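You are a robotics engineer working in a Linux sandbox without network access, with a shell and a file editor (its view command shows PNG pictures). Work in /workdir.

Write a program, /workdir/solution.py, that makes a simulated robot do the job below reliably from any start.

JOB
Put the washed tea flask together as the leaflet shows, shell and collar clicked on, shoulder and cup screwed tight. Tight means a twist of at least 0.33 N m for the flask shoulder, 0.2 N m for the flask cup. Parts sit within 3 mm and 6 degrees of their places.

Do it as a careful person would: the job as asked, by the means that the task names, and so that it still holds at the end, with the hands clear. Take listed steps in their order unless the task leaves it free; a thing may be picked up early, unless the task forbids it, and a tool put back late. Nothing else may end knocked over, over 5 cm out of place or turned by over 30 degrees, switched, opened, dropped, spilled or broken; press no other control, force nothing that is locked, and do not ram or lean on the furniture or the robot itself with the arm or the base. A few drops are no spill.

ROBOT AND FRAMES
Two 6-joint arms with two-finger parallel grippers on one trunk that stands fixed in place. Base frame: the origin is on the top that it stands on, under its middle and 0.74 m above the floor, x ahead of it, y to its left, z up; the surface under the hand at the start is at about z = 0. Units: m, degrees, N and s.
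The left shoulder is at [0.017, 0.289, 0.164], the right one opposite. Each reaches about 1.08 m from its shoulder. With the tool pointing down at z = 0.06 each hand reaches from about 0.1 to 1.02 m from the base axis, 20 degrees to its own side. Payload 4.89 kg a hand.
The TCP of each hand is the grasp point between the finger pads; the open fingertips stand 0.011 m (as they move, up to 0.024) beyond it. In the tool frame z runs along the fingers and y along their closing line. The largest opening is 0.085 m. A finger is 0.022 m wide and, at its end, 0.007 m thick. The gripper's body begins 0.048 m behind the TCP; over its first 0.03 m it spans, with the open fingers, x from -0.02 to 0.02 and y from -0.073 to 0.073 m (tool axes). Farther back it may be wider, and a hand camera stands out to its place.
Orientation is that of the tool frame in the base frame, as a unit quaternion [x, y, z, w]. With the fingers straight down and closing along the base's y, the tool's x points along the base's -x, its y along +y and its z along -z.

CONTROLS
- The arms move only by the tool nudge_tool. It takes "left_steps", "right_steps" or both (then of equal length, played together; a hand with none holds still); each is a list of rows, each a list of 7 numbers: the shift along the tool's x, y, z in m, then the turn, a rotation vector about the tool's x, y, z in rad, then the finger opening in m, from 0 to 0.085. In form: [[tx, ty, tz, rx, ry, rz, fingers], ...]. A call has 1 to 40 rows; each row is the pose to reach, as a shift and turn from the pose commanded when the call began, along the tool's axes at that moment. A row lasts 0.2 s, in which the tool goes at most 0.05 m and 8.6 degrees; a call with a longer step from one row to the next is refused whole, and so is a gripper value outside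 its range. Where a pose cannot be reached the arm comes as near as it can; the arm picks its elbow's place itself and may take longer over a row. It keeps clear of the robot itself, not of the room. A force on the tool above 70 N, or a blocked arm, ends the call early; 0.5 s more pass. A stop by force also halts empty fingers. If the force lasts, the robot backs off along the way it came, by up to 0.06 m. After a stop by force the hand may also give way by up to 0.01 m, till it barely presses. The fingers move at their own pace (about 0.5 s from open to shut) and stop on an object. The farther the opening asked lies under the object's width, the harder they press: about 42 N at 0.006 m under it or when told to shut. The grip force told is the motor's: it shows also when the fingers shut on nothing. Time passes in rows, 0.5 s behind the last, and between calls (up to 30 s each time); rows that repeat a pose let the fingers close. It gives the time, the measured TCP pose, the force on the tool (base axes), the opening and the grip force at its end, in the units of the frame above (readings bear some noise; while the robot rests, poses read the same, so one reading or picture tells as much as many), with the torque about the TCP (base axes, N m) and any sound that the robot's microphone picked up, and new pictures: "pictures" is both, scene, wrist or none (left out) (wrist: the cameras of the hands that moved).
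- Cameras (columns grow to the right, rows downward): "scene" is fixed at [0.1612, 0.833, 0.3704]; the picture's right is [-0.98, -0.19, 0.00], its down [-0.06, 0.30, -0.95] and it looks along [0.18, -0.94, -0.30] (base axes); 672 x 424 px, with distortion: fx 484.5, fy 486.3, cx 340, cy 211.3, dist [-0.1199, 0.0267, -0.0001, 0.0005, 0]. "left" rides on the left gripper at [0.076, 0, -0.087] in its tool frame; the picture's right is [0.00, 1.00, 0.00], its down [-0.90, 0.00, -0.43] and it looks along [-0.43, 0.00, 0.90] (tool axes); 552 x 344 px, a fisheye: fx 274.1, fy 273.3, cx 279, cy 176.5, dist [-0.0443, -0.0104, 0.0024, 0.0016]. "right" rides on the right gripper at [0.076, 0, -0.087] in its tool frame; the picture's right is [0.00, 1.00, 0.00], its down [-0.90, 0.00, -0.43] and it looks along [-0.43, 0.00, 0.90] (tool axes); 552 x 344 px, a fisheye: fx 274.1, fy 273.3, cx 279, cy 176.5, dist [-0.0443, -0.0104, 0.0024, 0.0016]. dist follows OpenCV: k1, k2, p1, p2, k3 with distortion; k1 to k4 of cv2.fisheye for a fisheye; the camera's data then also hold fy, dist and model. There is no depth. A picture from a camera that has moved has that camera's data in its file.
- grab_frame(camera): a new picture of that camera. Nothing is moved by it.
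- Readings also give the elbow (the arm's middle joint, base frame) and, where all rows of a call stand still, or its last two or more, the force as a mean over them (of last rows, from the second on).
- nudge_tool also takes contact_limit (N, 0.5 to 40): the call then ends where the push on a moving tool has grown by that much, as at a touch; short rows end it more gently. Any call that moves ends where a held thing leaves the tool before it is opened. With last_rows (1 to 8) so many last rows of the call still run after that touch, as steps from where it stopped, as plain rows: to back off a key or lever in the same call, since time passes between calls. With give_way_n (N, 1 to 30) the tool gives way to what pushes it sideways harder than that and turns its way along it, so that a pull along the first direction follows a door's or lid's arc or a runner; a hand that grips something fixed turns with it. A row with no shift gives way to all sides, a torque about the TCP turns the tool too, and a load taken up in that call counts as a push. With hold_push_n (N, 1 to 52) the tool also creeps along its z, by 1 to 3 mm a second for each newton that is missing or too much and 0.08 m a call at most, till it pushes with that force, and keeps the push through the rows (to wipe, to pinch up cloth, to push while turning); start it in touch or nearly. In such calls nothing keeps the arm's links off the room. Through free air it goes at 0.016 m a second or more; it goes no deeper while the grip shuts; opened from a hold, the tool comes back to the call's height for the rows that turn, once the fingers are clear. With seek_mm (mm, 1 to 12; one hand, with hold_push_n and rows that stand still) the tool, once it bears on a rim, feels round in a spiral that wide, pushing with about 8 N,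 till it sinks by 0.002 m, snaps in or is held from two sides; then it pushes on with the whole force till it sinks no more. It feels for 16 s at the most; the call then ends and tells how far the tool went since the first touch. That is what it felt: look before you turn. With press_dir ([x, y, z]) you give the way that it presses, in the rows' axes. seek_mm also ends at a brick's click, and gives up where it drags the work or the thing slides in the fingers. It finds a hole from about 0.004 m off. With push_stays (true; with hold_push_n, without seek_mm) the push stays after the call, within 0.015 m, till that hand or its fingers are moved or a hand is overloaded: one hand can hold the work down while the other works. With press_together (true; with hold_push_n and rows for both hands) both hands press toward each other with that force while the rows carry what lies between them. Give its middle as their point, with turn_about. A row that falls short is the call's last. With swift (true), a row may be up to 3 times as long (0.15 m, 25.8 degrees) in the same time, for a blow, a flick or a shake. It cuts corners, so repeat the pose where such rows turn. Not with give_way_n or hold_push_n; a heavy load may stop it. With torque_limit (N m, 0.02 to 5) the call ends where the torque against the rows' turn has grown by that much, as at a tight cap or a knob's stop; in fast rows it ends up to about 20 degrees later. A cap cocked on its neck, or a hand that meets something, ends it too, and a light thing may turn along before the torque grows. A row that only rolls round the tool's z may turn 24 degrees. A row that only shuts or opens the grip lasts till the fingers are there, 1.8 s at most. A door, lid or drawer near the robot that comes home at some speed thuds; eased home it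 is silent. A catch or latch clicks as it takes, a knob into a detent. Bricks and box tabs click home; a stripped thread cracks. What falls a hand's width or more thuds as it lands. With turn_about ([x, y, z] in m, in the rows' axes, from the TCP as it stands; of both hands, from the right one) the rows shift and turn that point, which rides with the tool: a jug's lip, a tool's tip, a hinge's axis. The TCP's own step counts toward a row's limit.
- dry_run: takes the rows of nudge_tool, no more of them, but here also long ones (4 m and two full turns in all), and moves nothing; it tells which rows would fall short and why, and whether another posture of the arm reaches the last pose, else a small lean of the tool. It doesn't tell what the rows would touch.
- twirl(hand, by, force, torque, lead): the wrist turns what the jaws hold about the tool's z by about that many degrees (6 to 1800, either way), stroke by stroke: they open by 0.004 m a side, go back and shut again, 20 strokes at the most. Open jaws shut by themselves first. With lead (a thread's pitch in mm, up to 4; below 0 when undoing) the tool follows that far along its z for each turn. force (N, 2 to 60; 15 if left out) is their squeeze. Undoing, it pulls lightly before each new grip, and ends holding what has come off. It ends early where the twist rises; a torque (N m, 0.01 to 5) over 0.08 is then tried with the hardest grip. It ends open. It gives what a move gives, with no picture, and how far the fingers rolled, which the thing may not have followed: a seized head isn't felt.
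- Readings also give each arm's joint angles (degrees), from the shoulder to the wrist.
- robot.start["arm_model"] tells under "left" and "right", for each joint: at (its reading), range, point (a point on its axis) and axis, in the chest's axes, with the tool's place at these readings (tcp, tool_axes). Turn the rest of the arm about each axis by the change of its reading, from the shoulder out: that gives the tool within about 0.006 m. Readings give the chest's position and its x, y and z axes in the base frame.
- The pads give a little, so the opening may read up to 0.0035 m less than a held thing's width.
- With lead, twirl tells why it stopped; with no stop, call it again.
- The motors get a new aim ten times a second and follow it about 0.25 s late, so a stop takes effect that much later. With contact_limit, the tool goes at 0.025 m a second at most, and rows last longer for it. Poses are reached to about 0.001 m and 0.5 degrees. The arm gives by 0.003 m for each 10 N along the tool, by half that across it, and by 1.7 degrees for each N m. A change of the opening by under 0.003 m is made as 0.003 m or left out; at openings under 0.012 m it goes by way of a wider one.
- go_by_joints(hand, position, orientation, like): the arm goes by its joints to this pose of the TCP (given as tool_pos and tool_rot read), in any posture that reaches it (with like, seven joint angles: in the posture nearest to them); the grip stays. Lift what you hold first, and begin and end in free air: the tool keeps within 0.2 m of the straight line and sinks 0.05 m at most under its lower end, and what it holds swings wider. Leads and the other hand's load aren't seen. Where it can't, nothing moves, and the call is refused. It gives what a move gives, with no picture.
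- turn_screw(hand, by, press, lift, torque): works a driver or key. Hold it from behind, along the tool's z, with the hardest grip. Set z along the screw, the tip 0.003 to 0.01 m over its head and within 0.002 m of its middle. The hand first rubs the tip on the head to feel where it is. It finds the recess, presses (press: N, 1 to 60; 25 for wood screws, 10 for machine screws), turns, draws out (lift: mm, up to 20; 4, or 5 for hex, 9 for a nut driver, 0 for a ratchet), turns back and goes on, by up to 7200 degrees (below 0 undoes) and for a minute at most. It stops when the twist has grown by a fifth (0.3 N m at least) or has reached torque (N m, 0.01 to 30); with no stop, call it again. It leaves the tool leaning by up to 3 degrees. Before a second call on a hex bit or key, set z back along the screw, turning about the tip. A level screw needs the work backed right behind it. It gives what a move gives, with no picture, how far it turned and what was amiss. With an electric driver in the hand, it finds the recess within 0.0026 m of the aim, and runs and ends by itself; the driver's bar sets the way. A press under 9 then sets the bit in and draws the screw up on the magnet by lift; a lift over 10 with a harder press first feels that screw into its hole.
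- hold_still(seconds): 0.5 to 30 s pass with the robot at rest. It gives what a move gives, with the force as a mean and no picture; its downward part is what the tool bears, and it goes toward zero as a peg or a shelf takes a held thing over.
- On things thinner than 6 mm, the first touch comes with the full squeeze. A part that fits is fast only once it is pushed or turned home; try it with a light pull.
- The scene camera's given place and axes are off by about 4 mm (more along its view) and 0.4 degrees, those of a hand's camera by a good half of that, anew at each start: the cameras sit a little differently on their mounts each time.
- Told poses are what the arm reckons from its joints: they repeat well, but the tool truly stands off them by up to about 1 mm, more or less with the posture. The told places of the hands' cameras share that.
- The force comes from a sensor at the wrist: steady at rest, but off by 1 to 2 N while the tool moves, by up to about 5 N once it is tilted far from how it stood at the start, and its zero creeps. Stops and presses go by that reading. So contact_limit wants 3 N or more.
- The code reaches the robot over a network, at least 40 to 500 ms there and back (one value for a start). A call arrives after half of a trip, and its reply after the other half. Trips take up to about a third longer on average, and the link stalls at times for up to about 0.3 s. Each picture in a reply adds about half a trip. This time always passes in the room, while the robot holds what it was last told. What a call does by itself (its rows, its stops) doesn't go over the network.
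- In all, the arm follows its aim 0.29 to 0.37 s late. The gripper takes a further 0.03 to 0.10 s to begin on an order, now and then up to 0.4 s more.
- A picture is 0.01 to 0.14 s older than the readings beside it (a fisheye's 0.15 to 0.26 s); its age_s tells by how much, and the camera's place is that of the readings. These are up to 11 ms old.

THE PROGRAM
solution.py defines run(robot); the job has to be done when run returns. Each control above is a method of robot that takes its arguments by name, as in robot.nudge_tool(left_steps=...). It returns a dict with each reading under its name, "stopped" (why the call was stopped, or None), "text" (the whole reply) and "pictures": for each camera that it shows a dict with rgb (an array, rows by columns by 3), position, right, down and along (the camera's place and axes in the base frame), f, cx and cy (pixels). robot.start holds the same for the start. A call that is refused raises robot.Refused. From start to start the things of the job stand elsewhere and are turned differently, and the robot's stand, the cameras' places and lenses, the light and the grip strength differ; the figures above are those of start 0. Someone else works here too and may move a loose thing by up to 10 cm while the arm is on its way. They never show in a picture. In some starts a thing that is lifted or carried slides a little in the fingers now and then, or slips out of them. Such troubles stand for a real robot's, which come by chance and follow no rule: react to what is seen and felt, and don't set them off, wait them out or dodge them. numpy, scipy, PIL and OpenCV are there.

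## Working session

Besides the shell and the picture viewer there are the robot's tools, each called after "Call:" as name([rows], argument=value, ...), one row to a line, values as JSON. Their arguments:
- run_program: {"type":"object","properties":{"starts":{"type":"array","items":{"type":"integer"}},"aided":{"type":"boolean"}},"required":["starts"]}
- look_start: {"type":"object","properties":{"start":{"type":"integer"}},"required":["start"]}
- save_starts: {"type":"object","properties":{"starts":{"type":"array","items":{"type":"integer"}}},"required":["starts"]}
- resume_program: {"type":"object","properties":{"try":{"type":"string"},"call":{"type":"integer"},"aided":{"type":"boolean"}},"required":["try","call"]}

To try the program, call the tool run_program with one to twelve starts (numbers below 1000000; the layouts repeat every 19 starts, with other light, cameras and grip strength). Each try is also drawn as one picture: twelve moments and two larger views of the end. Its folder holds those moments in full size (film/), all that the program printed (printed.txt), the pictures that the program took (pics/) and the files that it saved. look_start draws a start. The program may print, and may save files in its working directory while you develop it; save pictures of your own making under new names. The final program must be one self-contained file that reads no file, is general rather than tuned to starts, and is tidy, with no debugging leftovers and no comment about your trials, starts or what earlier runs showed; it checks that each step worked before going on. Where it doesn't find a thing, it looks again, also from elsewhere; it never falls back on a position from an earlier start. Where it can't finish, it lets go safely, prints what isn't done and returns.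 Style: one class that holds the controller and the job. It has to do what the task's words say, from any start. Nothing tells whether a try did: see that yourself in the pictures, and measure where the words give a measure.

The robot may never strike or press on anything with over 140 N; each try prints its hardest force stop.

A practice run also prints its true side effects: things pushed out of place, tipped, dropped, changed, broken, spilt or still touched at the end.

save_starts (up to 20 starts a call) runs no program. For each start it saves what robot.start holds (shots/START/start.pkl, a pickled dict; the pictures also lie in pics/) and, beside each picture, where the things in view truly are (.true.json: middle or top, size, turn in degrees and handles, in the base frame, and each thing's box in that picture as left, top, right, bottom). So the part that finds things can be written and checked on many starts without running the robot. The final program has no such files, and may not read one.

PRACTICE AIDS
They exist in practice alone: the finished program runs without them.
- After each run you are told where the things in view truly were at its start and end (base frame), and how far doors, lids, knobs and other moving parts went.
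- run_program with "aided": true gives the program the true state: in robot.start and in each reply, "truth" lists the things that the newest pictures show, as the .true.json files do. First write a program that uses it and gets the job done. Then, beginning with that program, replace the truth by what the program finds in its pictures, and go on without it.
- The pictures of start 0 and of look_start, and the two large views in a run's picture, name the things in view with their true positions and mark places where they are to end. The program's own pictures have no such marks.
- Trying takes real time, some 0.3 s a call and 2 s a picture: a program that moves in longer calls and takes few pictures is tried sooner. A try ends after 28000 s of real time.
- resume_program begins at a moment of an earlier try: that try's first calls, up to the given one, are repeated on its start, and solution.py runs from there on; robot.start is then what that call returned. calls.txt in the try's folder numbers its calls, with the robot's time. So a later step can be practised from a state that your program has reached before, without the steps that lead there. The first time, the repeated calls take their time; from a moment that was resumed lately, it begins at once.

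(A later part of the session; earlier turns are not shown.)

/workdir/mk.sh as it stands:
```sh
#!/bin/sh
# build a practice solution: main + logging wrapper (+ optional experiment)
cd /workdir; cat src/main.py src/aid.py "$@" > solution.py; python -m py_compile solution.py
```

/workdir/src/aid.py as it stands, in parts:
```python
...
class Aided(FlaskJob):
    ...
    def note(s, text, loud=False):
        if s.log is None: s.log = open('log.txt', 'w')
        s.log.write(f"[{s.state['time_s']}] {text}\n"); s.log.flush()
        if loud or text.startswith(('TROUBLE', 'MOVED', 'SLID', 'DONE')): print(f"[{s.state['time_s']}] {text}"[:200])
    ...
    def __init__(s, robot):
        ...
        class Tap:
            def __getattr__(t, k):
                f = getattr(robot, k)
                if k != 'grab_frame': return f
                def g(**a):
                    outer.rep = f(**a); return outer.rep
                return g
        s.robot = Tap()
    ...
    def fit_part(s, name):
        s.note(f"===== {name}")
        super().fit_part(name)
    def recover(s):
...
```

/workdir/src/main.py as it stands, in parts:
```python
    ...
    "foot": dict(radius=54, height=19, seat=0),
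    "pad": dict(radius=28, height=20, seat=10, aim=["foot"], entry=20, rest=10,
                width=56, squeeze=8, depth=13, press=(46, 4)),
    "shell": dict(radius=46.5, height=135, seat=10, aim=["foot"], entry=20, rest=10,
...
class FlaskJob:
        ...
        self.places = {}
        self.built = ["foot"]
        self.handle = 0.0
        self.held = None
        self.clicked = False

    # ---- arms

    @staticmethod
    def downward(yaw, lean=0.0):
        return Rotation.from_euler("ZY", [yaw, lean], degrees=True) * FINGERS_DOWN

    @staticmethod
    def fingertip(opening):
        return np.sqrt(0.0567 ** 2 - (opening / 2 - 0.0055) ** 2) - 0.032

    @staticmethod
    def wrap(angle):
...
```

View /workdir/view/m.png

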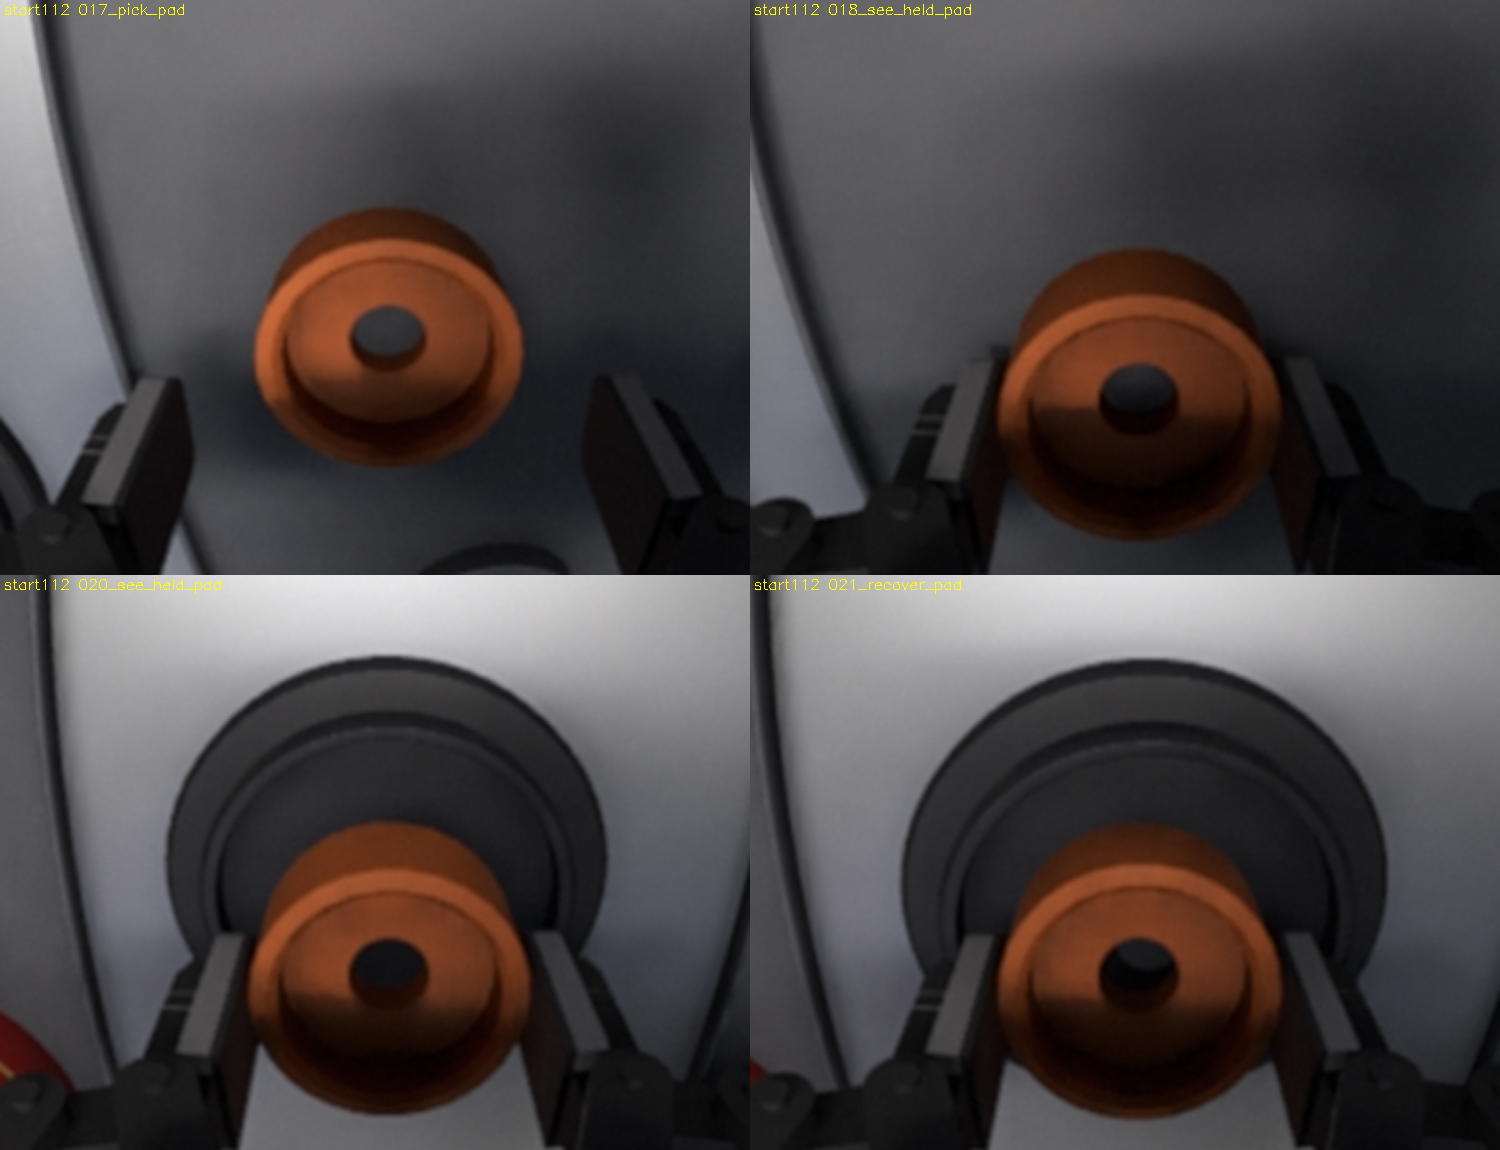

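```bash
cd /workdir; cat > dev/ed.py <<'E'
class Ed:
    def __init__(s,p='/workdir/src/main.py'): s.p=p; s.t=open(p).read()
    def rep(s,a,b,n=1):
        assert s.t.count(a)>=1,('missing',a)
        assert n==0 or s.t.count(a)==n,(a,s.t.count(a))
        s.t=s.t.replace(a,b)
    def method(s,name,text):
        i=s.t.index(f'    def {name}(')
        if s.t[:i].endswith('    @staticmethod\n'): i-=len('    @staticmethod\n')
        import re
        m=re.compile(r'\n\n(    def |    @|    # ----|\ndef )').search(s.t,s.t.index(f'    def {name}('))
        s.t=s.t[:i]+(text.strip('\n')+s.t[m.start():] if text else s.t[m.start()+2:])
    def save(s): open(s.p,'w').write(s.t)
E
python - <<'E'
import sys; sys.path.insert(0,'/workdir/dev')
from ed import Ed
e=Ed()
e.rep('''entry=20, rest=10,
                width=56''','''entry=20, rest=14,
                width=56''')
e.save()
e=Ed('/workdir/src/aid.py')
e.rep('''                if k != 'grab_frame': return f
                def g(**a):
                    outer.rep = f(**a); return outer.rep
''','''                if not callable(f): return f
                def g(**a):
                    outer.calls += 1
                    outer.rep = f(**a); return outer.rep
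''')
e.rep('''    n = 0
''','''    n = 0
    calls = 0
''')
e.rep('''        s.note(f"===== {name}")
''','''        s.note(f"===== {name} call {s.calls}")
        pickle.dump({k: v for k, v in s.__dict__.items() if k not in ('robot', 'log', 'rep')} | {'truth': s.truth}, open(f'state_{s.calls}.pkl', 'wb'))
''')
e.save()
E
./mk.sh
```

```text
(no output)
```

Call:
run_program(starts=[112,113], aided=true)

```text
start 112: the program crashed; ended at 2636 s after 1963 calls; force stops 0; side effects: ware towel was pushed out of place; picture: runs/026_start112/film.png
truly, at the start (base frame, m): flask foot middle [0.389, -0.094, 0.01], turned -93.0 degrees; liner pad middle [0.343, 0.072, 0.014], turned 89.0 degrees; flask liner middle [0.505, 0.044, 0.097], turned -58.0 degrees; neck seal middle [0.375, 0.296, 0.01], turned 174.0 degrees; tea strainer middle [0.44, 0.261, 0.035], turned -111.0 degrees; flask cork middle [0.489, 0.173, 0.02], turned 178.0 degrees; flask shell middle [0.458, -0.257, 0.072], turned -136.0 degrees; flask shoulder middle [0.298, -0.246, 0.039], turned -92.0 degrees; pouring collar middle [0.278, -0.36, 0.012], turned -92.0 degrees; flask cup middle [0.425, -0.416, 0.039], turned 44.0 degrees; grey draining tray middle [0.38, -0.334, 0.006], turned -92.0 degrees; grey draining tray middle [0.4, 0.165, 0.007], turned -90.0 degrees; tea flask leaflet middle [0.685, -0.139, 0.133], turned -90.0 degrees
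truly, at the end (base frame, m): flask foot middle [0.303, 0.334, 0.01], turned 137.0 degrees; flask liner middle [0.302, 0.333, 0.112], turned 167.0 degrees; neck seal middle [0.302, 0.333, 0.183], turned 59.0 degrees; tea strainer middle [0.558, 0.595, 0.035], turned -106.0 degrees; flask cork middle [0.615, 0.51, 0.02], turned 178.0 degrees; flask shell middle [0.316, 0.35, 0.078], turned 52.0 degrees; flask shoulder middle [0.303, 0.334, 0.17], turned 131.0 degrees; pouring collar middle [0.278, -0.36, 0.012], turned -92.0 degrees; flask cup middle [0.425, -0.416, 0.039], turned 44.0 degrees; grey draining tray middle [0.527, 0.498, 0.007], turned -88.0 degrees; purple towel middle [0.352, 0.646, 0.016], its own corners [[0.418, 0.656, 0.001], [0.369, 0.698, 0.001], [0.229, 0.68, 0.002], [0.38, 0.488, 0.013]], 46% lying open
Traceback (most recent call last):
  File "solution.py", line 873, in run
    Aided(robot).run()
    ~~~~~~~~~~~~~~~~^^
  File "solution.py", line 466, in run
    self.fit_part(name)
    ~~~~~~~~~~~~~^^^^^^
  File "solution.py", line 867, in fit_part
    super().fit_part(name)
    ~~~~~~~~~~~~~~~~^^^^^^
  File "solution.py", line 449, in fit_part
    self.locate(hand, "foot")
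    ~~~~~~~~~~~^^^^^^^^^^^^^^
  File "solution.py", line 855, in locate
    super().locate(hand, name)
    ~~~~~~~~~~~~~~^^^^^^^^^^^^
  File "solution.py", line 776, in locate
    place, _, support = self.fit(pictures, self.rims(name), self.places[name],
                        ~~~~~~~~^^^^^^^^^^^^^^^^^^^^^^^^^^^^^^^^^^^^^^^^^^^^^^
  File "solution.py", line 560, in fit
    hand = pictures[0]["hand"]
           ~~~~~~~~^^^
IndexError: list index out of range

start 113: the program crashed; ended at 2559 s after 1915 calls; force stops 0; side effects: none; picture: runs/026_start113/film.png
truly, at the start (base frame, m): flask foot middle [0.344, -0.079, 0.01], turned -84.0 degrees; liner pad middle [0.309, 0.064, 0.014], turned -86.0 degrees; flask liner middle [0.484, -0.081, 0.093], turned 29.0 degrees; neck seal middle [0.289, 0.285, 0.01], turned -88.0 degrees; tea strainer middle [0.435, 0.316, 0.035], turned -141.0 degrees; flask cork middle [0.346, 0.223, 0.02], turned 155.0 degrees; flask shell middle [0.424, -0.272, 0.072], turned 84.0 degrees; flask shoulder middle [0.261, -0.279, 0.039], turned -82.0 degrees; pouring collar middle [0.261, -0.395, 0.012], turned -82.0 degrees; flask cup middle [0.378, -0.452, 0.039], turned -42.0 degrees; tea flask leaflet middle [0.691, -0.087, 0.133], turned -92.0 degrees; grey draining tray middle [0.356, -0.352, 0.006], turned -82.0 degrees; grey draining tray middle [0.393, 0.17, 0.007], turned -86.0 degrees
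truly, at the end (base frame, m): flask foot middle [0.271, 0.334, 0.01], turned 35.0 degrees; flask liner middle [0.272, 0.333, 0.112], turned 160.0 degrees; neck seal middle [0.272, 0.333, 0.183], turned 33.0 degrees; tea strainer middle [0.577, 0.557, 0.035], turned -149.0 degrees; flask cork middle [0.477, 0.478, 0.02], turned 146.0 degrees; flask shell middle [0.282, 0.316, 0.078], turned -59.0 degrees; flask shoulder middle [0.271, 0.334, 0.17], turned 32.0 degrees; pouring collar middle [0.261, -0.395, 0.012], turned -82.0 degrees; flask cup middle [0.378, -0.452, 0.039], turned -42.0 degrees; grey draining tray middle [0.514, 0.419, 0.007], turned -98.0 degrees; purple towel middle [0.349, 0.603, 0.017], its own corners [[0.418, 0.596, 0.001], [0.37, 0.652, 0.001], [0.246, 0.673, 0.002], [0.335, 0.445, 0.011]], 45% lying open
Traceback (most recent call last):
  File "solution.py", line 873, in run
    Aided(robot).run()
    ~~~~~~~~~~~~~~~~^^
  File "solution.py", line 466, in run
    self.fit_part(name)
    ~~~~~~~~~~~~~^^^^^^
  File "solution.py", line 867, in fit_part
    super().fit_part(name)
    ~~~~~~~~~~~~~~~~^^^^^^
  File "solution.py", line 449, in fit_part
    self.locate(hand, "foot")
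    ~~~~~~~~~~~^^^^^^^^^^^^^^
  File "solution.py", line 855, in locate
    super().locate(hand, name)
    ~~~~~~~~~~~~~~^^^^^^^^^^^^
  File "solution.py", line 776, in locate
    place, _, support = self.fit(pictures, self.rims(name), self.places[name],
                        ~~~~~~~~^^^^^^^^^^^^^^^^^^^^^^^^^^^^^^^^^^^^^^^^^^^^^^
  File "solution.py", line 560, in fit
    hand = pictures[0]["hand"]
           ~~~~~~~~^^^
IndexError: list index out of range
```

```bash
cd /workdir; grep -v "shot \|candidate\|fitted\|offset\|located" runs/026_start112/log.txt | cut -c1-200
```

```text
[70.2] survey errors shoulder [-0.9  1.5  0. ] pad [-0.1  0.1  0. ] shell [-0.8  2.1  0. ] seal [-0.2  0.3  0. ] foot [-1.4  1.6  0. ] cup [-0.6  1.3  0. ] cork [-0.1  0.2  0. ] collar [-0.5  1.1  0. 
[70.2] ===== pad call 42
[102.8] locate error left foot [-0.4  0.1 -0. ] mount [-2.6  0.4 -1.5 -3.7  0.3  5.5]
[113.4] locate error left pad [ 0.  0. -0.] mount [-2.7  0.6 -1.4 -3.6  0.4  5.5]
[128.0] in hand pad [-1.5  0.2  2. ] axis [1.  0.4] support 0.41
[128.0] held pad true-believed [0.2 0.6 0. ] tilt 0 w 0.0508 gf 7.8
[137.9] in hand pad [-1.7 -0.1  2.4] axis [0.5 0.2] support 0.35
[137.9] held pad true-believed [-0.   0.2  0.4] tilt 0 w 0.0504 gf 6.6
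[143.7] pad stops 1.9 mm over its rest
[155.5] pad pressed with 2.2 N, -0.7 mm over its seat, clicked False
[157.0] ===== shell call 91
[176.2] locate error right foot [-1.1  1.4 -0. ] mount [-1.3 -1.1 -3.1 -0.2  6.  -0.4]
[188.7] locate error right shell [-0.8  1.8 -0. ] mount [-1.3 -1.  -3.   0.   5.9 -0.4]
[205.0] in hand shell [-0.5  0.5 -0.2] axis [ 0.2 -0.3] support 0.22
[205.0] held shell true-believed [0.8 0.5 0.1] tilt 0 w 0.004 gf 29.8
[214.8] in hand shell [-0.1  0.8 -1.5] axis [-0.1 -0.8] support 0.29
[214.8] held shell true-believed [-0.4 -0.   0.5] tilt 0 w 0.004 gf 30.0
[221.1] shell stops 1.8 mm over its rest
[235.5]    right ['heard: snap'] None at [0.3882, -0.0929, 0.1557] w 0.0856
[235.5] shell pressed with 25.9 N, -0.3 mm over its seat, clicked True
[239.3] ===== liner call 143
[256.8] locate error left foot [-0.3  0.3  0. ] mount [-2.7  0.5 -1.2 -3.6  0.4  5.5]
[267.5] locate error left liner [-0.   0.2 -0. ] mount [-2.7  0.5 -1.1 -3.6  0.4  5.5]
[281.9] in hand liner [-1.1  0.9 -1.4] axis [ 0.2 -0.3] support 0.49
[281.9] held liner true-believed [-0.   0.6  0. ] tilt 0 w 0.0319 gf 32.6
[292.2] in hand liner [-1.3  0.7 -1.4] axis [ 0.2 -0.2] support 0.52
[292.2] held liner true-believed [0.1 0.9 0.3] tilt 0 w 0.0319 gf 32.6
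[305.3] liner stops 0.0 mm over its rest
[316.8] liner pressed with 1.4 N, -0.3 mm over its seat, clicked False
[318.4] ===== seal call 194
[330.6] locate error left foot [-0.3 -0.3  0. ] mount [-2.7  0.5 -1.1 -3.7  0.3  5.5]
[343.0] locate error left seal [-0.1  0.   0. ] mount [-2.8  0.4 -1.1 -3.8  0.4  5.4]
[356.7] in hand seal [ 1.1  0.7 -0.8] axis [ 0.1 -1.4] support 0.74
[356.7] held seal true-believed [ 1.  1. -0.] tilt 2 w 0.0092 gf 33.2
[369.7] in hand seal [ 1.   0.7 -1.2] axis [ 0.1 -0.9] support 0.73
[369.7] held seal true-believed [ 1.1  0.9 -0.1] tilt 2 w 0.0092 gf 32.9
[375.3] seal stops 5.0 mm over its rest
[381.8] seal stops -0.3 mm over its rest
[397.5] seal pressed with 11.5 N, -0.7 mm over its seat, clicked False
[401.8] ===== shoulder call 251
[419.4] locate error right foot [-0.8  1.5  0. ] mount [-1.4 -1.  -3.   0.   5.9 -0.4]
[430.2] locate error right shoulder [-1.1  1.6  0. ] mount [-1.4 -1.  -3.   0.2  6.  -0.4]
[443.2] in hand shoulder [-0.5  1.2 -0.8] axis [0.7 0.2] support 0.54
[443.2] held shoulder true-believed [-1.1  0.   0. ] tilt 0 w 0.0532 gf 32.8
[454.6] in hand shoulder [-0.6  1.3 -1.2] axis [1.  0.1] support 0.64
[454.6] held shoulder true-believed [-0.7  0.1 -0.2] tilt 0 w 0.0532 gf 32.6
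[463.8] shoulder stops 3.8 mm over its rest
[469.7] shoulder stops 3.7 mm over its rest
[475.8] shoulder stops 3.5 mm over its rest
[481.9] shoulder stops 3.7 mm over its rest
[488.2] shoulder stops 3.2 mm over its rest
[494.5] shoulder stops 0.1 mm over its rest
[524.7] shoulder twist 0.07 yaw -54.4 z 5.1 None
[527.9] shoulder twist 0.03 yaw -114.7 z 4.7 None
[554.9] shoulder twist 0.06 yaw -54.6 z 2.0 None
[558.1] shoulder twist 0.07 yaw -114.4 z 1.1 None
[579.2]    right [] stopped in row 23 (right hand): the torque grew by the amount asked; the commanded pose is now the measured one at [0.388, -0.0924, 0.2029] w 0.0532
[579.2] shoulder twist -0.21 yaw 49.4 z 0.4 stopped in row 23 (right hand): the torque grew by the amount asked; the commanded pose is now the measured one
[587.4]    right [] stopped in row 19 (right hand): the torque grew by the amount asked; the commanded pose is now the measured one at [0.3895, -0.0915, 0.198] w 0.0532
[587.4] shoulder twist -0.19 yaw 26.0 z -4.5 stopped in row 19 (right hand): the torque grew by the amount asked; the commanded pose is now the measured one
[588.7]    right [] stopped in row 4 (right hand): the torque grew by the amount asked; the commanded pose is now the measured one at [0.3897, -0.0911, 0.198] w 0.0532
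[588.7] shoulder twist -0.20 yaw 25.2 z -4.5 stopped in row 4 (right hand): the torque grew by the amount asked; the commanded pose is now the measured one
[590.0]    right [] stopped in row 4 (right hand): the torque grew by the amount asked; the commanded pose is now the measured one at [0.3898, -0.0904, 0.198] w 0.0532
[590.0] shoulder twist -0.22 yaw 24.4 z -4.5 stopped in row 4 (right hand): the torque grew by the amount asked; the commanded pose is now the measured one
[591.2]    right [] stopped in row 4 (right hand): the torque grew by the amount asked; the commanded pose is now the measured one at [0.3899, -0.09, 0.198] w 0.0532
[591.2] shoulder twist -0.22 yaw 23.5 z -4.5 stopped in row 4 (right hand): the torque grew by the amount asked; the commanded pose is now the measured one
[592.4]    right [] stopped in row 4 (right hand): the torque grew by the amount asked; the commanded pose is now the measured one at [0.39, -0.0897, 0.1982] w 0.0532
[592.4] shoulder twist -0.24 yaw 22.8 z -4.3 stopped in row 4 (right hand): the torque grew by the amount asked; the commanded pose is now the measured one
[593.7]    right [] stopped in row 4 (right hand): the torque grew by the amount asked; the commanded pose is now the measured one at [0.3901, -0.0893, 0.1982] w 0.0532
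[593.7] shoulder twist -0.22 yaw 22.1 z -4.3 stopped in row 4 (right hand): the torque grew by the amount asked; the commanded pose is now the measured one
[594.9]    right [] stopped in row 4 (right hand): the torque grew by the amount asked; the commanded pose is now the measured one at [0.3903, -0.0888, 0.1981] w 0.0532
[594.9] shoulder twist -0.22 yaw 21.4 z -4.4 stopped in row 4 (right hand): the torque grew by the amount asked; the commanded pose is now the measured one
[596.2]    right [] stopped in row 4 (right hand): the torque grew by the amount asked; the commanded pose is now the measured one at [0.3904, -0.0883, 0.1981] w 0.0532
[596.2] shoulder twist -0.21 yaw 20.4 z -4.4 stopped in row 4 (right hand): the torque grew by the amount asked; the commanded pose is now the measured one
[597.5]    right [] stopped in row 4 (right hand): the torque grew by the amount asked; the commanded pose is now the measured one at [0.3906, -0.0877, 0.1983] w 0.0532
[597.5] shoulder twist -0.22 yaw 19.6 z -4.2 stopped in row 4 (right hand): the torque grew by the amount asked; the commanded pose is now the measured one
[598.8]    right [] stopped in row 4 (right hand): the torque grew by the amount asked; the commanded pose is now the measured one at [0.3907, -0.0872, 0.1983] w 0.0532
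[598.8] shoulder twist -0.23 yaw 18.8 z -4.2 stopped in row 4 (right hand): the torque grew by the amount asked; the commanded pose is now the measured one
[600.0]    right [] stopped in row 4 (right hand): the torque grew by the amount asked; the commanded pose is now the measured one at [0.3914, -0.0865, 0.1981] w 0.0532
[600.0] shoulder twist -0.24 yaw 17.8 z -4.4 stopped in row 4 (right hand): the torque grew by the amount asked; the commanded pose is now the measured one
[601.3]    right [] stopped in row 4 (right hand): the torque grew by the amount asked; the commanded pose is now the measured one at [0.3915, -0.0861, 0.1981] w 0.0532
[601.3] shoulder twist -0.24 yaw 17.0 z -4.4 stopped in row 4 (right hand): the torque grew by the amount asked; the commanded pose is now the measured one
[602.6]    right [] stopped in row 4 (right hand): the torque grew by the amount asked; the commanded pose is now the measured one at [0.3914, -0.0854, 0.198] w 0.0532
[602.6] shoulder twist -0.19 yaw 15.8 z -4.5 stopped in row 4 (right hand): the torque grew by the amount asked; the commanded pose is now the measured one
[603.8]    right [] stopped in row 4 (right hand): the torque grew by the amount asked; the commanded pose is now the measured one at [0.3916, -0.0849, 0.198] w 0.0532
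[603.8] shoulder twist -0.23 yaw 15.1 z -4.5 stopped in row 4 (right hand): the torque grew by the amount asked; the commanded pose is now the measured one
[605.2]    right [] stopped in row 4 (right hand): the torque grew by the amount asked; the commanded pose is now the measured one at [0.3916, -0.0844, 0.1983] w 0.0532
[605.2] shoulder twist -0.22 yaw 14.3 z -4.2 stopped in row 4 (right hand): the torque grew by the amount asked; the commanded pose is now the measured one
[606.5]    right [] stopped in row 4 (right hand): the torque grew by the amount asked; the commanded pose is now the measured one at [0.3919, -0.084, 0.1983] w 0.0532
[606.5] shoulder twist -0.23 yaw 13.6 z -4.2 stopped in row 4 (right hand): the torque grew by the amount asked; the commanded pose is now the measured one
[607.7]    right [] stopped in row 4 (right hand): the torque grew by the amount asked; the commanded pose is now the measured one at [0.392, -0.0835, 0.1982] w 0.0532
[607.7] shoulder twist -0.22 yaw 12.6 z -4.3 stopped in row 4 (right hand): the torque grew by the amount asked; the commanded pose is now the measured one
[609.0]    right [] stopped in row 4 (right hand): the torque grew by the amount asked; the commanded pose is now the measured one at [0.3923, -0.083, 0.1982] w 0.0532
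[609.0] shoulder twist -0.23 yaw 11.9 z -4.3 stopped in row 4 (right hand): the torque grew by the amount asked; the commanded pose is now the measured one
[610.2]    right [] stopped in row 4 (right hand): the torque grew by the amount asked; the commanded pose is now the measured one at [0.3926, -0.0826, 0.1982] w 0.0528
[610.2] shoulder twist -0.20 yaw 11.1 z -4.3 stopped in row 4 (right hand): the torque grew by the amount asked; the commanded pose is now the measured one
[611.4]    right [] stopped in row 4 (right hand): the torque grew by the amount asked; the commanded pose is now the measured one at [0.3928, -0.0821, 0.1982] w 0.0528
[611.4] shoulder twist -0.24 yaw 10.4 z -4.3 stopped in row 4 (right hand): the torque grew by the amount asked; the commanded pose is now the measured one
[612.7]    right [] stopped in row 4 (right hand): the torque grew by the amount asked; the commanded pose is now the measured one at [0.3932, -0.0818, 0.1982] w 0.0528
[612.7] shoulder twist -0.19 yaw 9.5 z -4.3 stopped in row 4 (right hand): the torque grew by the amount asked; the commanded pose is now the measured one
[614.0]    right [] stopped in row 4 (right hand): the torque grew by the amount asked; the commanded pose is now the measured one at [0.3932, -0.0812, 0.1981] w 0.0528
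[614.0] shoulder twist -0.22 yaw 8.9 z -4.4 stopped in row 4 (right hand): the torque grew by the amount asked; the commanded pose is now the measured one
[615.2]    right [] stopped in row 4 (right hand): the torque grew by the amount asked; the commanded pose is now the measured one at [0.3933, -0.0809, 0.1981] w 0.0528
[615.2] shoulder twist -0.21 yaw 8.1 z -4.4 stopped in row 4 (right hand): the torque grew by the amount asked; the commanded pose is now the measured one
[616.4]    right [] stopped in row 4 (right hand): the torque grew by the amount asked; the commanded pose is now the measured one at [0.3936, -0.0804, 0.1979] w 0.0528
[616.4] shoulder twist -0.24 yaw 7.3 z -4.6 stopped in row 4 (right hand): the torque grew by the amount asked; the commanded pose is now the measured one
[617.7]    right [] stopped in row 4 (right hand): the torque grew by the amount asked; the commanded pose is now the measured one at [0.3937, -0.08, 0.1979] w 0.0528
[617.7] shoulder twist -0.21 yaw 6.5 z -4.6 stopped in row 4 (right hand): the torque grew by the amount asked; the commanded pose is now the measured one
[618.9]    right [] stopped in row 4 (right hand): the torque grew by the amount asked; the commanded pose is now the measured one at [0.3939, -0.0797, 0.198] w 0.0528
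[618.9] shoulder twist -0.23 yaw 5.7 z -4.5 stopped in row 4 (right hand): the torque grew by the amount asked; the commanded pose is now the measured one
[620.2]    right [] stopped in row 4 (right hand): the torque grew by the amount asked; the commanded pose is now the measured one at [0.394, -0.0793, 0.198] w 0.0528
[620.2] shoulder twist -0.21 yaw 5.0 z -4.5 stopped in row 4 (right hand): the torque grew by the amount asked; the commanded pose is now the measured one
[621.4]    right [] stopped in row 4 (right hand): the torque grew by the amount asked; the commanded pose is now the measured one at [0.3945, -0.0786, 0.1982] w 0.0528
[621.4] shoulder twist -0.23 yaw 4.2 z -4.3 stopped in row 4 (right hand): the torque grew by the amount asked; the commanded pose is now the measured one
[622.7]    right [] stopped in row 4 (right hand): the torque grew by the amount asked; the commanded pose is now the measured one at [0.3946, -0.0782, 0.1982] w 0.0528
[622.7] shoulder twist -0.22 yaw 3.6 z -4.3 stopped in row 4 (right hand): the torque grew by the amount asked; the commanded pose is now the measured one
[623.9]    right [] stopped in row 4 (right hand): the torque grew by the amount asked; the commanded pose is now the measured one at [0.3948, -0.0778, 0.1979] w 0.0528
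[623.9] shoulder twist -0.23 yaw 2.7 z -4.6 stopped in row 4 (right hand): the torque grew by the amount asked; the commanded pose is now the measured one
[625.2]    right [] stopped in row 4 (right hand): the torque grew by the amount asked; the commanded pose is now the measured one at [0.395, -0.0774, 0.1979] w 0.0528
[625.2] shoulder twist -0.22 yaw 1.9 z -4.6 stopped in row 4 (right hand): the torque grew by the amount asked; the commanded pose is now the measured one
[626.4]    right [] stopped in row 4 (right hand): the torque grew by the amount asked; the commanded pose is now the measured one at [0.3955, -0.0771, 0.198] w 0.0528
[626.4] shoulder twist -0.25 yaw 1.4 z -4.5 stopped in row 4 (right hand): the torque grew by the amount asked; the commanded pose is now the measured one
[627.7]    right [] stopped in row 4 (right hand): the torque grew by the amount asked; the commanded pose is now the measured one at [0.3956, -0.0767, 0.198] w 0.0528
[627.7] shoulder twist -0.22 yaw 0.3 z -4.5 stopped in row 4 (right hand): the torque grew by the amount asked; the commanded pose is now the measured one
[628.9]    right [] stopped in row 4 (right hand): the torque grew by the amount asked; the commanded pose is now the measured one at [0.3957, -0.0763, 0.198] w 0.0528
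[628.9] shoulder twist -0.24 yaw -0.2 z -4.5 stopped in row 4 (right hand): the torque grew by the amount asked; the commanded pose is now the measured one
< truncated lines 128-3157 >
...ft hand): the arm was blocked (arm near the other arm); the commanded pose is now the measured one
[2578.4]    right [] stopped in row 3 (left hand): the arm was blocked (arm near the other arm); the commanded pose is now the measured one at [0.3045, 0.3275, 0.198] w 0.0536
[2578.4] shoulder twist -0.03 yaw -80.8 z -4.5 stopped in row 3 (left hand): the arm was blocked (arm near the other arm); the commanded pose is now the measured one
[2579.5]    right [] stopped in row 3 (left hand): the arm was blocked (arm near the other arm); the commanded pose is now the measured one at [0.3045, 0.3276, 0.198] w 0.0536
[2579.5] shoulder twist -0.20 yaw -81.2 z -4.5 stopped in row 3 (left hand): the arm was blocked (arm near the other arm); the commanded pose is now the measured one
[2580.6]    right [] stopped in row 3 (left hand): the arm was blocked (arm near the other arm); the commanded pose is now the measured one at [0.3045, 0.3277, 0.198] w 0.0536
[2580.6] shoulder twist -0.03 yaw -81.5 z -4.5 stopped in row 3 (left hand): the arm was blocked (arm near the other arm); the commanded pose is now the measured one
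[2581.7]    right [] stopped in row 3 (left hand): the arm was blocked (arm near the other arm); the commanded pose is now the measured one at [0.3045, 0.3277, 0.198] w 0.0536
[2581.7] shoulder twist -0.22 yaw -82.1 z -4.5 stopped in row 3 (left hand): the arm was blocked (arm near the other arm); the commanded pose is now the measured one
[2582.8]    right [] stopped in row 3 (left hand): the arm was blocked (arm near the other arm); the commanded pose is now the measured one at [0.3044, 0.3277, 0.198] w 0.0536
[2582.8] shoulder twist -0.04 yaw -82.3 z -4.5 stopped in row 3 (left hand): the arm was blocked (arm near the other arm); the commanded pose is now the measured one
[2583.9]    right [] stopped in row 3 (left hand): the arm was blocked (arm near the other arm); the commanded pose is now the measured one at [0.3044, 0.3278, 0.198] w 0.0536
[2583.9] shoulder twist -0.19 yaw -82.9 z -4.5 stopped in row 3 (left hand): the arm was blocked (arm near the other arm); the commanded pose is now the measured one
[2585.0]    right [] stopped in row 3 (left hand): the arm was blocked (arm near the other arm); the commanded pose is now the measured one at [0.3044, 0.3278, 0.198] w 0.0536
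[2585.0] shoulder twist -0.07 yaw -83.1 z -4.5 stopped in row 3 (left hand): the arm was blocked (arm near the other arm); the commanded pose is now the measured one
[2586.1]    right [] stopped in row 3 (left hand): the arm was blocked (arm near the other arm); the commanded pose is now the measured one at [0.3043, 0.3279, 0.198] w 0.0536
[2586.1] shoulder twist -0.18 yaw -83.7 z -4.5 stopped in row 3 (left hand): the arm was blocked (arm near the other arm); the commanded pose is now the measured one
[2587.2]    right [] stopped in row 3 (left hand): the arm was blocked (arm near the other arm); the commanded pose is now the measured one at [0.3043, 0.3279, 0.198] w 0.0536
[2587.2] shoulder twist -0.03 yaw -83.8 z -4.5 stopped in row 3 (left hand): the arm was blocked (arm near the other arm); the commanded pose is now the measured one
[2588.3]    right [] stopped in row 3 (left hand): the arm was blocked (arm near the other arm); the commanded pose is now the measured one at [0.3043, 0.328, 0.198] w 0.0536
[2588.3] shoulder twist -0.20 yaw -84.5 z -4.5 stopped in row 3 (left hand): the arm was blocked (arm near the other arm); the commanded pose is now the measured one
[2589.4]    right [] stopped in row 3 (left hand): the arm was blocked (arm near the other arm); the commanded pose is now the measured one at [0.3043, 0.3281, 0.198] w 0.0536
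[2589.4] shoulder twist -0.03 yaw -84.6 z -4.5 stopped in row 3 (left hand): the arm was blocked (arm near the other arm); the commanded pose is now the measured one
[2590.5]    right [] stopped in row 3 (left hand): the arm was blocked (arm near the other arm); the commanded pose is now the measured one at [0.3043, 0.3281, 0.198] w 0.0536
[2590.5] shoulder twist -0.24 yaw -85.4 z -4.5 stopped in row 3 (left hand): the arm was blocked (arm near the other arm); the commanded pose is now the measured one
[2591.6]    right [] stopped in row 3 (left hand): the arm was blocked (arm near the other arm); the commanded pose is now the measured one at [0.3042, 0.3282, 0.198] w 0.0536
[2591.6] shoulder twist -0.03 yaw -85.5 z -4.5 stopped in row 3 (left hand): the arm was blocked (arm near the other arm); the commanded pose is now the measured one
[2592.7]    right [] stopped in row 3 (left hand): the arm was blocked (arm near the other arm); the commanded pose is now the measured one at [0.3042, 0.3282, 0.198] w 0.0536
[2592.7] shoulder twist -0.20 yaw -86.2 z -4.5 stopped in row 3 (left hand): the arm was blocked (arm near the other arm); the commanded pose is now the measured one
[2593.7]    right [] stopped in row 3 (left hand): the arm was blocked (arm near the other arm); the commanded pose is now the measured one at [0.3042, 0.3282, 0.198] w 0.0536
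[2593.7] shoulder twist 0.00 yaw -86.2 z -4.5 stopped in row 3 (left hand): the arm was blocked (arm near the other arm); the commanded pose is now the measured one
[2594.9]    right [] stopped in row 3 (right hand): the torque grew by the amount asked; the commanded pose is now the measured one at [0.3041, 0.3284, 0.198] w 0.0536
[2594.9] shoulder twist -0.19 yaw -87.2 z -4.5 stopped in row 3 (right hand): the torque grew by the amount asked; the commanded pose is now the measured one
[2595.7]    right [] stopped in row 2 (left hand): the arm was blocked (arm near the other arm); the commanded pose is now the measured one at [0.3041, 0.3284, 0.198] w 0.0536
[2595.7] shoulder twist -0.03 yaw -87.2 z -4.5 stopped in row 2 (left hand): the arm was blocked (arm near the other arm); the commanded pose is now the measured one
[2596.5]    right [] stopped in row 2 (left hand): the arm was blocked (arm near the other arm); the commanded pose is now the measured one at [0.3041, 0.3284, 0.198] w 0.0536
[2596.5] shoulder twist -0.02 yaw -87.2 z -4.5 stopped in row 2 (left hand): the arm was blocked (arm near the other arm); the commanded pose is now the measured one
[2597.7]    right [] stopped in row 3 (right hand): the torque grew by the amount asked; the commanded pose is now the measured one at [0.3041, 0.3285, 0.198] w 0.0536
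[2597.7] shoulder twist -0.07 yaw -88.2 z -4.5 stopped in row 3 (right hand): the torque grew by the amount asked; the commanded pose is now the measured one
[2598.5]    right [] stopped in row 2 (left hand): the arm was blocked (arm near the other arm); the commanded pose is now the measured one at [0.3041, 0.3285, 0.198] w 0.0536
[2598.5] shoulder twist -0.01 yaw -88.2 z -4.5 stopped in row 2 (left hand): the arm was blocked (arm near the other arm); the commanded pose is now the measured one
[2599.7]    right [] stopped in row 3 (right hand): the torque grew by the amount asked; the commanded pose is now the measured one at [0.3039, 0.3286, 0.1979] w 0.0536
[2599.7] shoulder twist -0.17 yaw -89.2 z -4.6 stopped in row 3 (right hand): the torque grew by the amount asked; the commanded pose is now the measured one
[2600.5]    right [] stopped in row 2 (left hand): the arm was blocked (arm near the other arm); the commanded pose is now the measured one at [0.3039, 0.3286, 0.1979] w 0.0536
[2600.5] shoulder twist -0.02 yaw -89.2 z -4.6 stopped in row 2 (left hand): the arm was blocked (arm near the other arm); the commanded pose is now the measured one
[2601.7]    right [] stopped in row 3 (right hand): the torque grew by the amount asked; the commanded pose is now the measured one at [0.3038, 0.3288, 0.1979] w 0.0536
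[2601.7] shoulder twist -0.16 yaw -90.2 z -4.6 stopped in row 3 (right hand): the torque grew by the amount asked; the commanded pose is now the measured one
[2602.9]    right [] stopped in row 4 (right hand): the torque grew by the amount asked; the commanded pose is now the measured one at [0.3039, 0.3291, 0.1979] w 0.0536
[2602.9] shoulder twist -0.25 yaw -91.1 z -4.6 stopped in row 4 (right hand): the torque grew by the amount asked; the commanded pose is now the measured one
[2604.2]    right [] stopped in row 4 (right hand): the torque grew by the amount asked; the commanded pose is now the measured one at [0.3039, 0.3295, 0.1982] w 0.0536
[2604.2] shoulder twist -0.25 yaw -92.4 z -4.3 stopped in row 4 (right hand): the torque grew by the amount asked; the commanded pose is now the measured one
[2605.5]    right [] stopped in row 4 (right hand): the torque grew by the amount asked; the commanded pose is now the measured one at [0.3039, 0.3297, 0.1982] w 0.0536
[2605.5] shoulder twist -0.24 yaw -93.2 z -4.3 stopped in row 4 (right hand): the torque grew by the amount asked; the commanded pose is now the measured one
[2606.8]    right [] stopped in row 4 (right hand): the torque grew by the amount asked; the commanded pose is now the measured one at [0.3039, 0.33, 0.1982] w 0.0536
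[2606.8] shoulder twist -0.29 yaw -94.1 z -4.3 stopped in row 4 (right hand): the torque grew by the amount asked; the commanded pose is now the measured one
[2608.1]    right [] stopped in row 4 (right hand): the torque grew by the amount asked; the commanded pose is now the measured one at [0.3037, 0.3302, 0.1982] w 0.0536
[2608.1] shoulder twist -0.28 yaw -95.2 z -4.3 stopped in row 4 (right hand): the torque grew by the amount asked; the commanded pose is now the measured one
[2609.4]    right [] stopped in row 4 (right hand): the torque grew by the amount asked; the commanded pose is now the measured one at [0.3037, 0.3305, 0.1982] w 0.0536
[2609.4] shoulder twist -0.26 yaw -96.0 z -4.3 stopped in row 4 (right hand): the torque grew by the amount asked; the commanded pose is now the measured one
[2610.7]    right [] stopped in row 4 (right hand): the torque grew by the amount asked; the commanded pose is now the measured one at [0.3038, 0.3307, 0.1981] w 0.0536
[2610.7] shoulder twist -0.27 yaw -97.0 z -4.4 stopped in row 4 (right hand): the torque grew by the amount asked; the commanded pose is now the measured one
[2612.0]    right [] stopped in row 4 (right hand): the torque grew by the amount asked; the commanded pose is now the measured one at [0.3038, 0.331, 0.1981] w 0.0536
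[2612.0] shoulder twist -0.28 yaw -97.9 z -4.4 stopped in row 4 (right hand): the torque grew by the amount asked; the commanded pose is now the measured one
[2613.3]    right [] stopped in row 4 (right hand): the torque grew by the amount asked; the commanded pose is now the measured one at [0.3036, 0.3315, 0.1983] w 0.0536
[2613.3] shoulder twist -0.26 yaw -99.0 z -4.2 stopped in row 4 (right hand): the torque grew by the amount asked; the commanded pose is now the measured one
[2614.6]    right [] stopped in row 4 (right hand): the torque grew by the amount asked; the commanded pose is now the measured one at [0.3036, 0.3319, 0.1983] w 0.0536
[2614.6] shoulder twist -0.28 yaw -100.1 z -4.2 stopped in row 4 (right hand): the torque grew by the amount asked; the commanded pose is now the measured one
[2615.9]    right [] stopped in row 4 (right hand): the torque grew by the amount asked; the commanded pose is now the measured one at [0.3038, 0.332, 0.1983] w 0.0536
[2615.9] shoulder twist -0.29 yaw -100.9 z -4.2 stopped in row 4 (right hand): the torque grew by the amount asked; the commanded pose is now the measured one
[2617.2]    right [] stopped in row 4 (right hand): the torque grew by the amount asked; the commanded pose is now the measured one at [0.3037, 0.3323, 0.1983] w 0.054
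[2617.2] shoulder twist -0.25 yaw -102.2 z -4.2 stopped in row 4 (right hand): the torque grew by the amount asked; the commanded pose is now the measured one
[2618.5]    right [] stopped in row 4 (right hand): the torque grew by the amount asked; the commanded pose is now the measured one at [0.3035, 0.3327, 0.1982] w 0.054
[2618.5] shoulder twist -0.27 yaw -102.9 z -4.3 stopped in row 4 (right hand): the torque grew by the amount asked; the commanded pose is now the measured one
[2619.9]    right [] stopped in row 4 (right hand): the torque grew by the amount asked; the commanded pose is now the measured one at [0.3033, 0.3331, 0.1982] w 0.054
[2619.9] shoulder twist -0.18 yaw -104.5 z -4.3 stopped in row 4 (right hand): the torque grew by the amount asked; the commanded pose is now the measured one
[2621.1]    right [] stopped in row 4 (right hand): the torque grew by the amount asked; the commanded pose is now the measured one at [0.3033, 0.3339, 0.1983] w 0.054
[2621.1] shoulder twist -0.23 yaw -105.6 z -4.2 stopped in row 4 (right hand): the torque grew by the amount asked; the commanded pose is now the measured one
[2622.4]    right [] stopped in row 4 (right hand): the torque grew by the amount asked; the commanded pose is now the measured one at [0.3034, 0.3343, 0.1983] w 0.054
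[2622.4] shoulder twist -0.27 yaw -106.4 z -4.2 stopped in row 4 (right hand): the torque grew by the amount asked; the commanded pose is now the measured one
[2623.7]    right [] stopped in row 4 (right hand): the torque grew by the amount asked; the commanded pose is now the measured one at [0.3033, 0.3344, 0.1981] w 0.054
[2623.7] shoulder twist -0.25 yaw -107.7 z -4.4 stopped in row 4 (right hand): the torque grew by the amount asked; the commanded pose is now the measured one
[2625.2]    right [] stopped in row 4 (right hand): the torque grew by the amount asked; the commanded pose is now the measured one at [0.3033, 0.3353, 0.1982] w 0.054
[2625.2] shoulder twist -0.04 yaw -109.4 z -4.3 stopped in row 4 (right hand): the torque grew by the amount asked; the commanded pose is now the measured one
[2626.4]    right ['right hand out of reach, approached as far as the arm can: row 4 (row 4: joint 6 at its end (1 is at the shoulder); short by 0.0 m and 2.0 degrees)'] stopped in row 4 (right hand):
[2626.4] shoulder twist -0.14 yaw -110.9 z -4.3 stopped in row 4 (right hand): the torque grew by the amount asked; the commanded pose is now the measured one
[2627.7]    right ['right hand out of reach, approached as far as the arm can: row 3 (row 3: joint 6 at its end (1 is at the shoulder); short by 0.0 m and 1.0 degrees)'] stopped in row 4 (right hand):
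[2627.7] shoulder twist -0.12 yaw -111.6 z -4.3 stopped in row 4 (right hand): the torque grew by the amount asked; the commanded pose is now the measured one
[2628.8]    right ['right hand out of reach, approached as far as the arm can: row 2 (row 2: joint 6 at its end (1 is at the shoulder); short by 0.0 m and 1.0 degrees)'] None at [0.3032, 0.3365, 0.198
[2628.8] shoulder twist 0.56 yaw -112.0 z -4.3 None
[2634.8]    right ['right hand out of reach, approached as far as the arm can: row 1 (row 1: the arm would meet the other arm; short by 0.007 m and 1.0 degrees)'] None at [0.3043, 0.3365, 0.1995] w 0.
[2634.8] ===== collar call 1957
```

```bash
cd /workdir; ls -l --time-style=full-iso runs/026_start112/ | grep -E "state_|shot_001|shot_012|log.txt" | awk '{print $7,$9}' | cut -c1-8,19-60; grep -v "shot \|candidate\|fitted\|offset\|located\|torque grew" runs/026_start113/log.txt | cut -c1-130 | head -48; grep -n "" runs/026_start112/calls.txt | sed -n '251,253p'
```

```text
11:13:20 log.txt
09:36:09 shot_001_survey_.pkl
09:36:53 shot_012_survey_.pkl
09:39:45 state_143.pkl
09:41:09 state_194.pkl
11:13:20 state_1957.pkl
09:42:37 state_251.pkl
09:37:14 state_42.pkl
09:38:33 state_91.pkl
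[71.9] survey errors shoulder [-0.8  1.3  0. ] pad [-0.6 -0.   0. ] shell [-0.3  1.2  0. ] seal [-0.   0.2  0. ] foot [-0.3  0.6  
[71.9] ===== pad call 42
[103.3] locate error left foot [-0.  -0.8 -0. ] mount [-0.4  0.7 -2.6 -2.9  3.7 -3. ]
[114.0] locate error left pad [-0.3 -0.1  0. ] mount [-0.3  0.7 -2.4 -2.8  3.6 -3. ]
[128.3] in hand pad [-1.9  0.1  1.4] axis [0.4 0.2] support 0.42
[128.3] held pad true-believed [-0.4  0.3  0. ] tilt 0 w 0.0508 gf 6.8
[138.3] in hand pad [-1.7 -0.   1.8] axis [ 0.3 -0. ] support 0.37
[138.3] held pad true-believed [-0.   0.2  0. ] tilt 0 w 0.0508 gf 6.8
[144.1] pad stops 2.8 mm over its rest
[156.0] pad pressed with 1.3 N, -1.1 mm over its seat, clicked False
[157.5] ===== shell call 92
[176.5] locate error right foot [-0.2  1.8  0. ] mount [ 1.4  0.4  1.6 -2.4  1.5 -2.9]
[189.7] locate error right shell [-0.4  1.2  0. ] mount [ 1.2  0.3  2.2 -2.3  1.8 -2.8]
[206.7] in hand shell [ 0.3  0.4 -1.3] axis [0.6 0.2] support 0.56
[206.7] held shell true-believed [ 0.  -0.2  0. ] tilt 0 w 0.0037 gf 32.0
[220.6] in hand shell [-0.5  0.4 -0.9] axis [ 0.4 -0.2] support 0.60
[220.6] held shell true-believed [0.6 0.4 0.6] tilt 0 w 0.0037 gf 32.4
[227.1] shell stops 1.2 mm over its rest
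[242.6]    right ['heard: snap'] None at [0.3443, -0.0778, 0.1555] w 0.0856
[242.6] shell pressed with 26.0 N, -0.5 mm over its seat, clicked True
[246.4] ===== liner call 146
[258.4] locate error right foot [-0.3  1.3  0. ] mount [ 1.1  0.2  2.5 -2.4  1.8 -2.7]
[270.1] locate error right liner [-1.   1.4  0. ] mount [ 1.1  0.2  2.5 -2.2  1.8 -2.8]
[286.6] in hand liner [0.2 0.3 0.4] axis [-0.2  0.2] support 0.58
[286.6] held liner true-believed [-1.   0.1  0. ] tilt 0 w 0.0315 gf 36.1
[296.6] in hand liner [-0.7  1.   1.2] axis [0. 0.] support 0.38
[296.6] held liner true-believed [-0.8  0.9  0.8] tilt 0 w 0.0315 gf 35.6
[308.9] liner stops 7.9 mm over its rest
[314.9] liner stops 8.3 mm over its rest
[320.9] liner stops 8.5 mm over its rest
[327.0] liner stops 8.1 mm over its rest
[333.1] liner stops 8.6 mm over its rest
[339.1] liner stops 7.9 mm over its rest
[345.2] liner stops 8.2 mm over its rest
[351.1] liner stops 8.6 mm over its rest
[357.0] liner stops 10.6 mm over its rest
[363.2] liner stops 9.3 mm over its rest
[369.3] liner stops 10.2 mm over its rest
[376.2] liner stops 0.7 mm over its rest
[387.7] liner pressed with 0.5 N, -0.5 mm over its seat, clicked False
[389.2] ===== seal call 251
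[406.5] locate error left foot [-1.  -0.4  0. ] mount [-0.3  0.8 -2.3 -2.7  3.7 -3. ]
[418.5] locate error left seal [0.5 0.1 0. ] mount [-0.4  0.6 -2.2 -3.   3.7 -3. ]
[432.2] in hand seal [ 0.9  0.1 -0.7] axis [0.1 0.8] support 0.75
[432.2] held seal true-believed [0.5 0.5 0. ] tilt 4 w 0.0092 gf 36.1
[445.3] in hand seal [ 0.9 -0.2 -1. ] axis [0.4 0.5] support 0.80
[445.3] held seal true-believed [0.7 0.3 0.5] tilt 4 w 0.0092 gf 35.8
[451.7] seal stops -0.8 mm over its rest
251:251 401.8 s nudge_tool
252:252 406.3 s nudge_tool
253:253 406.4 s dry_run
```

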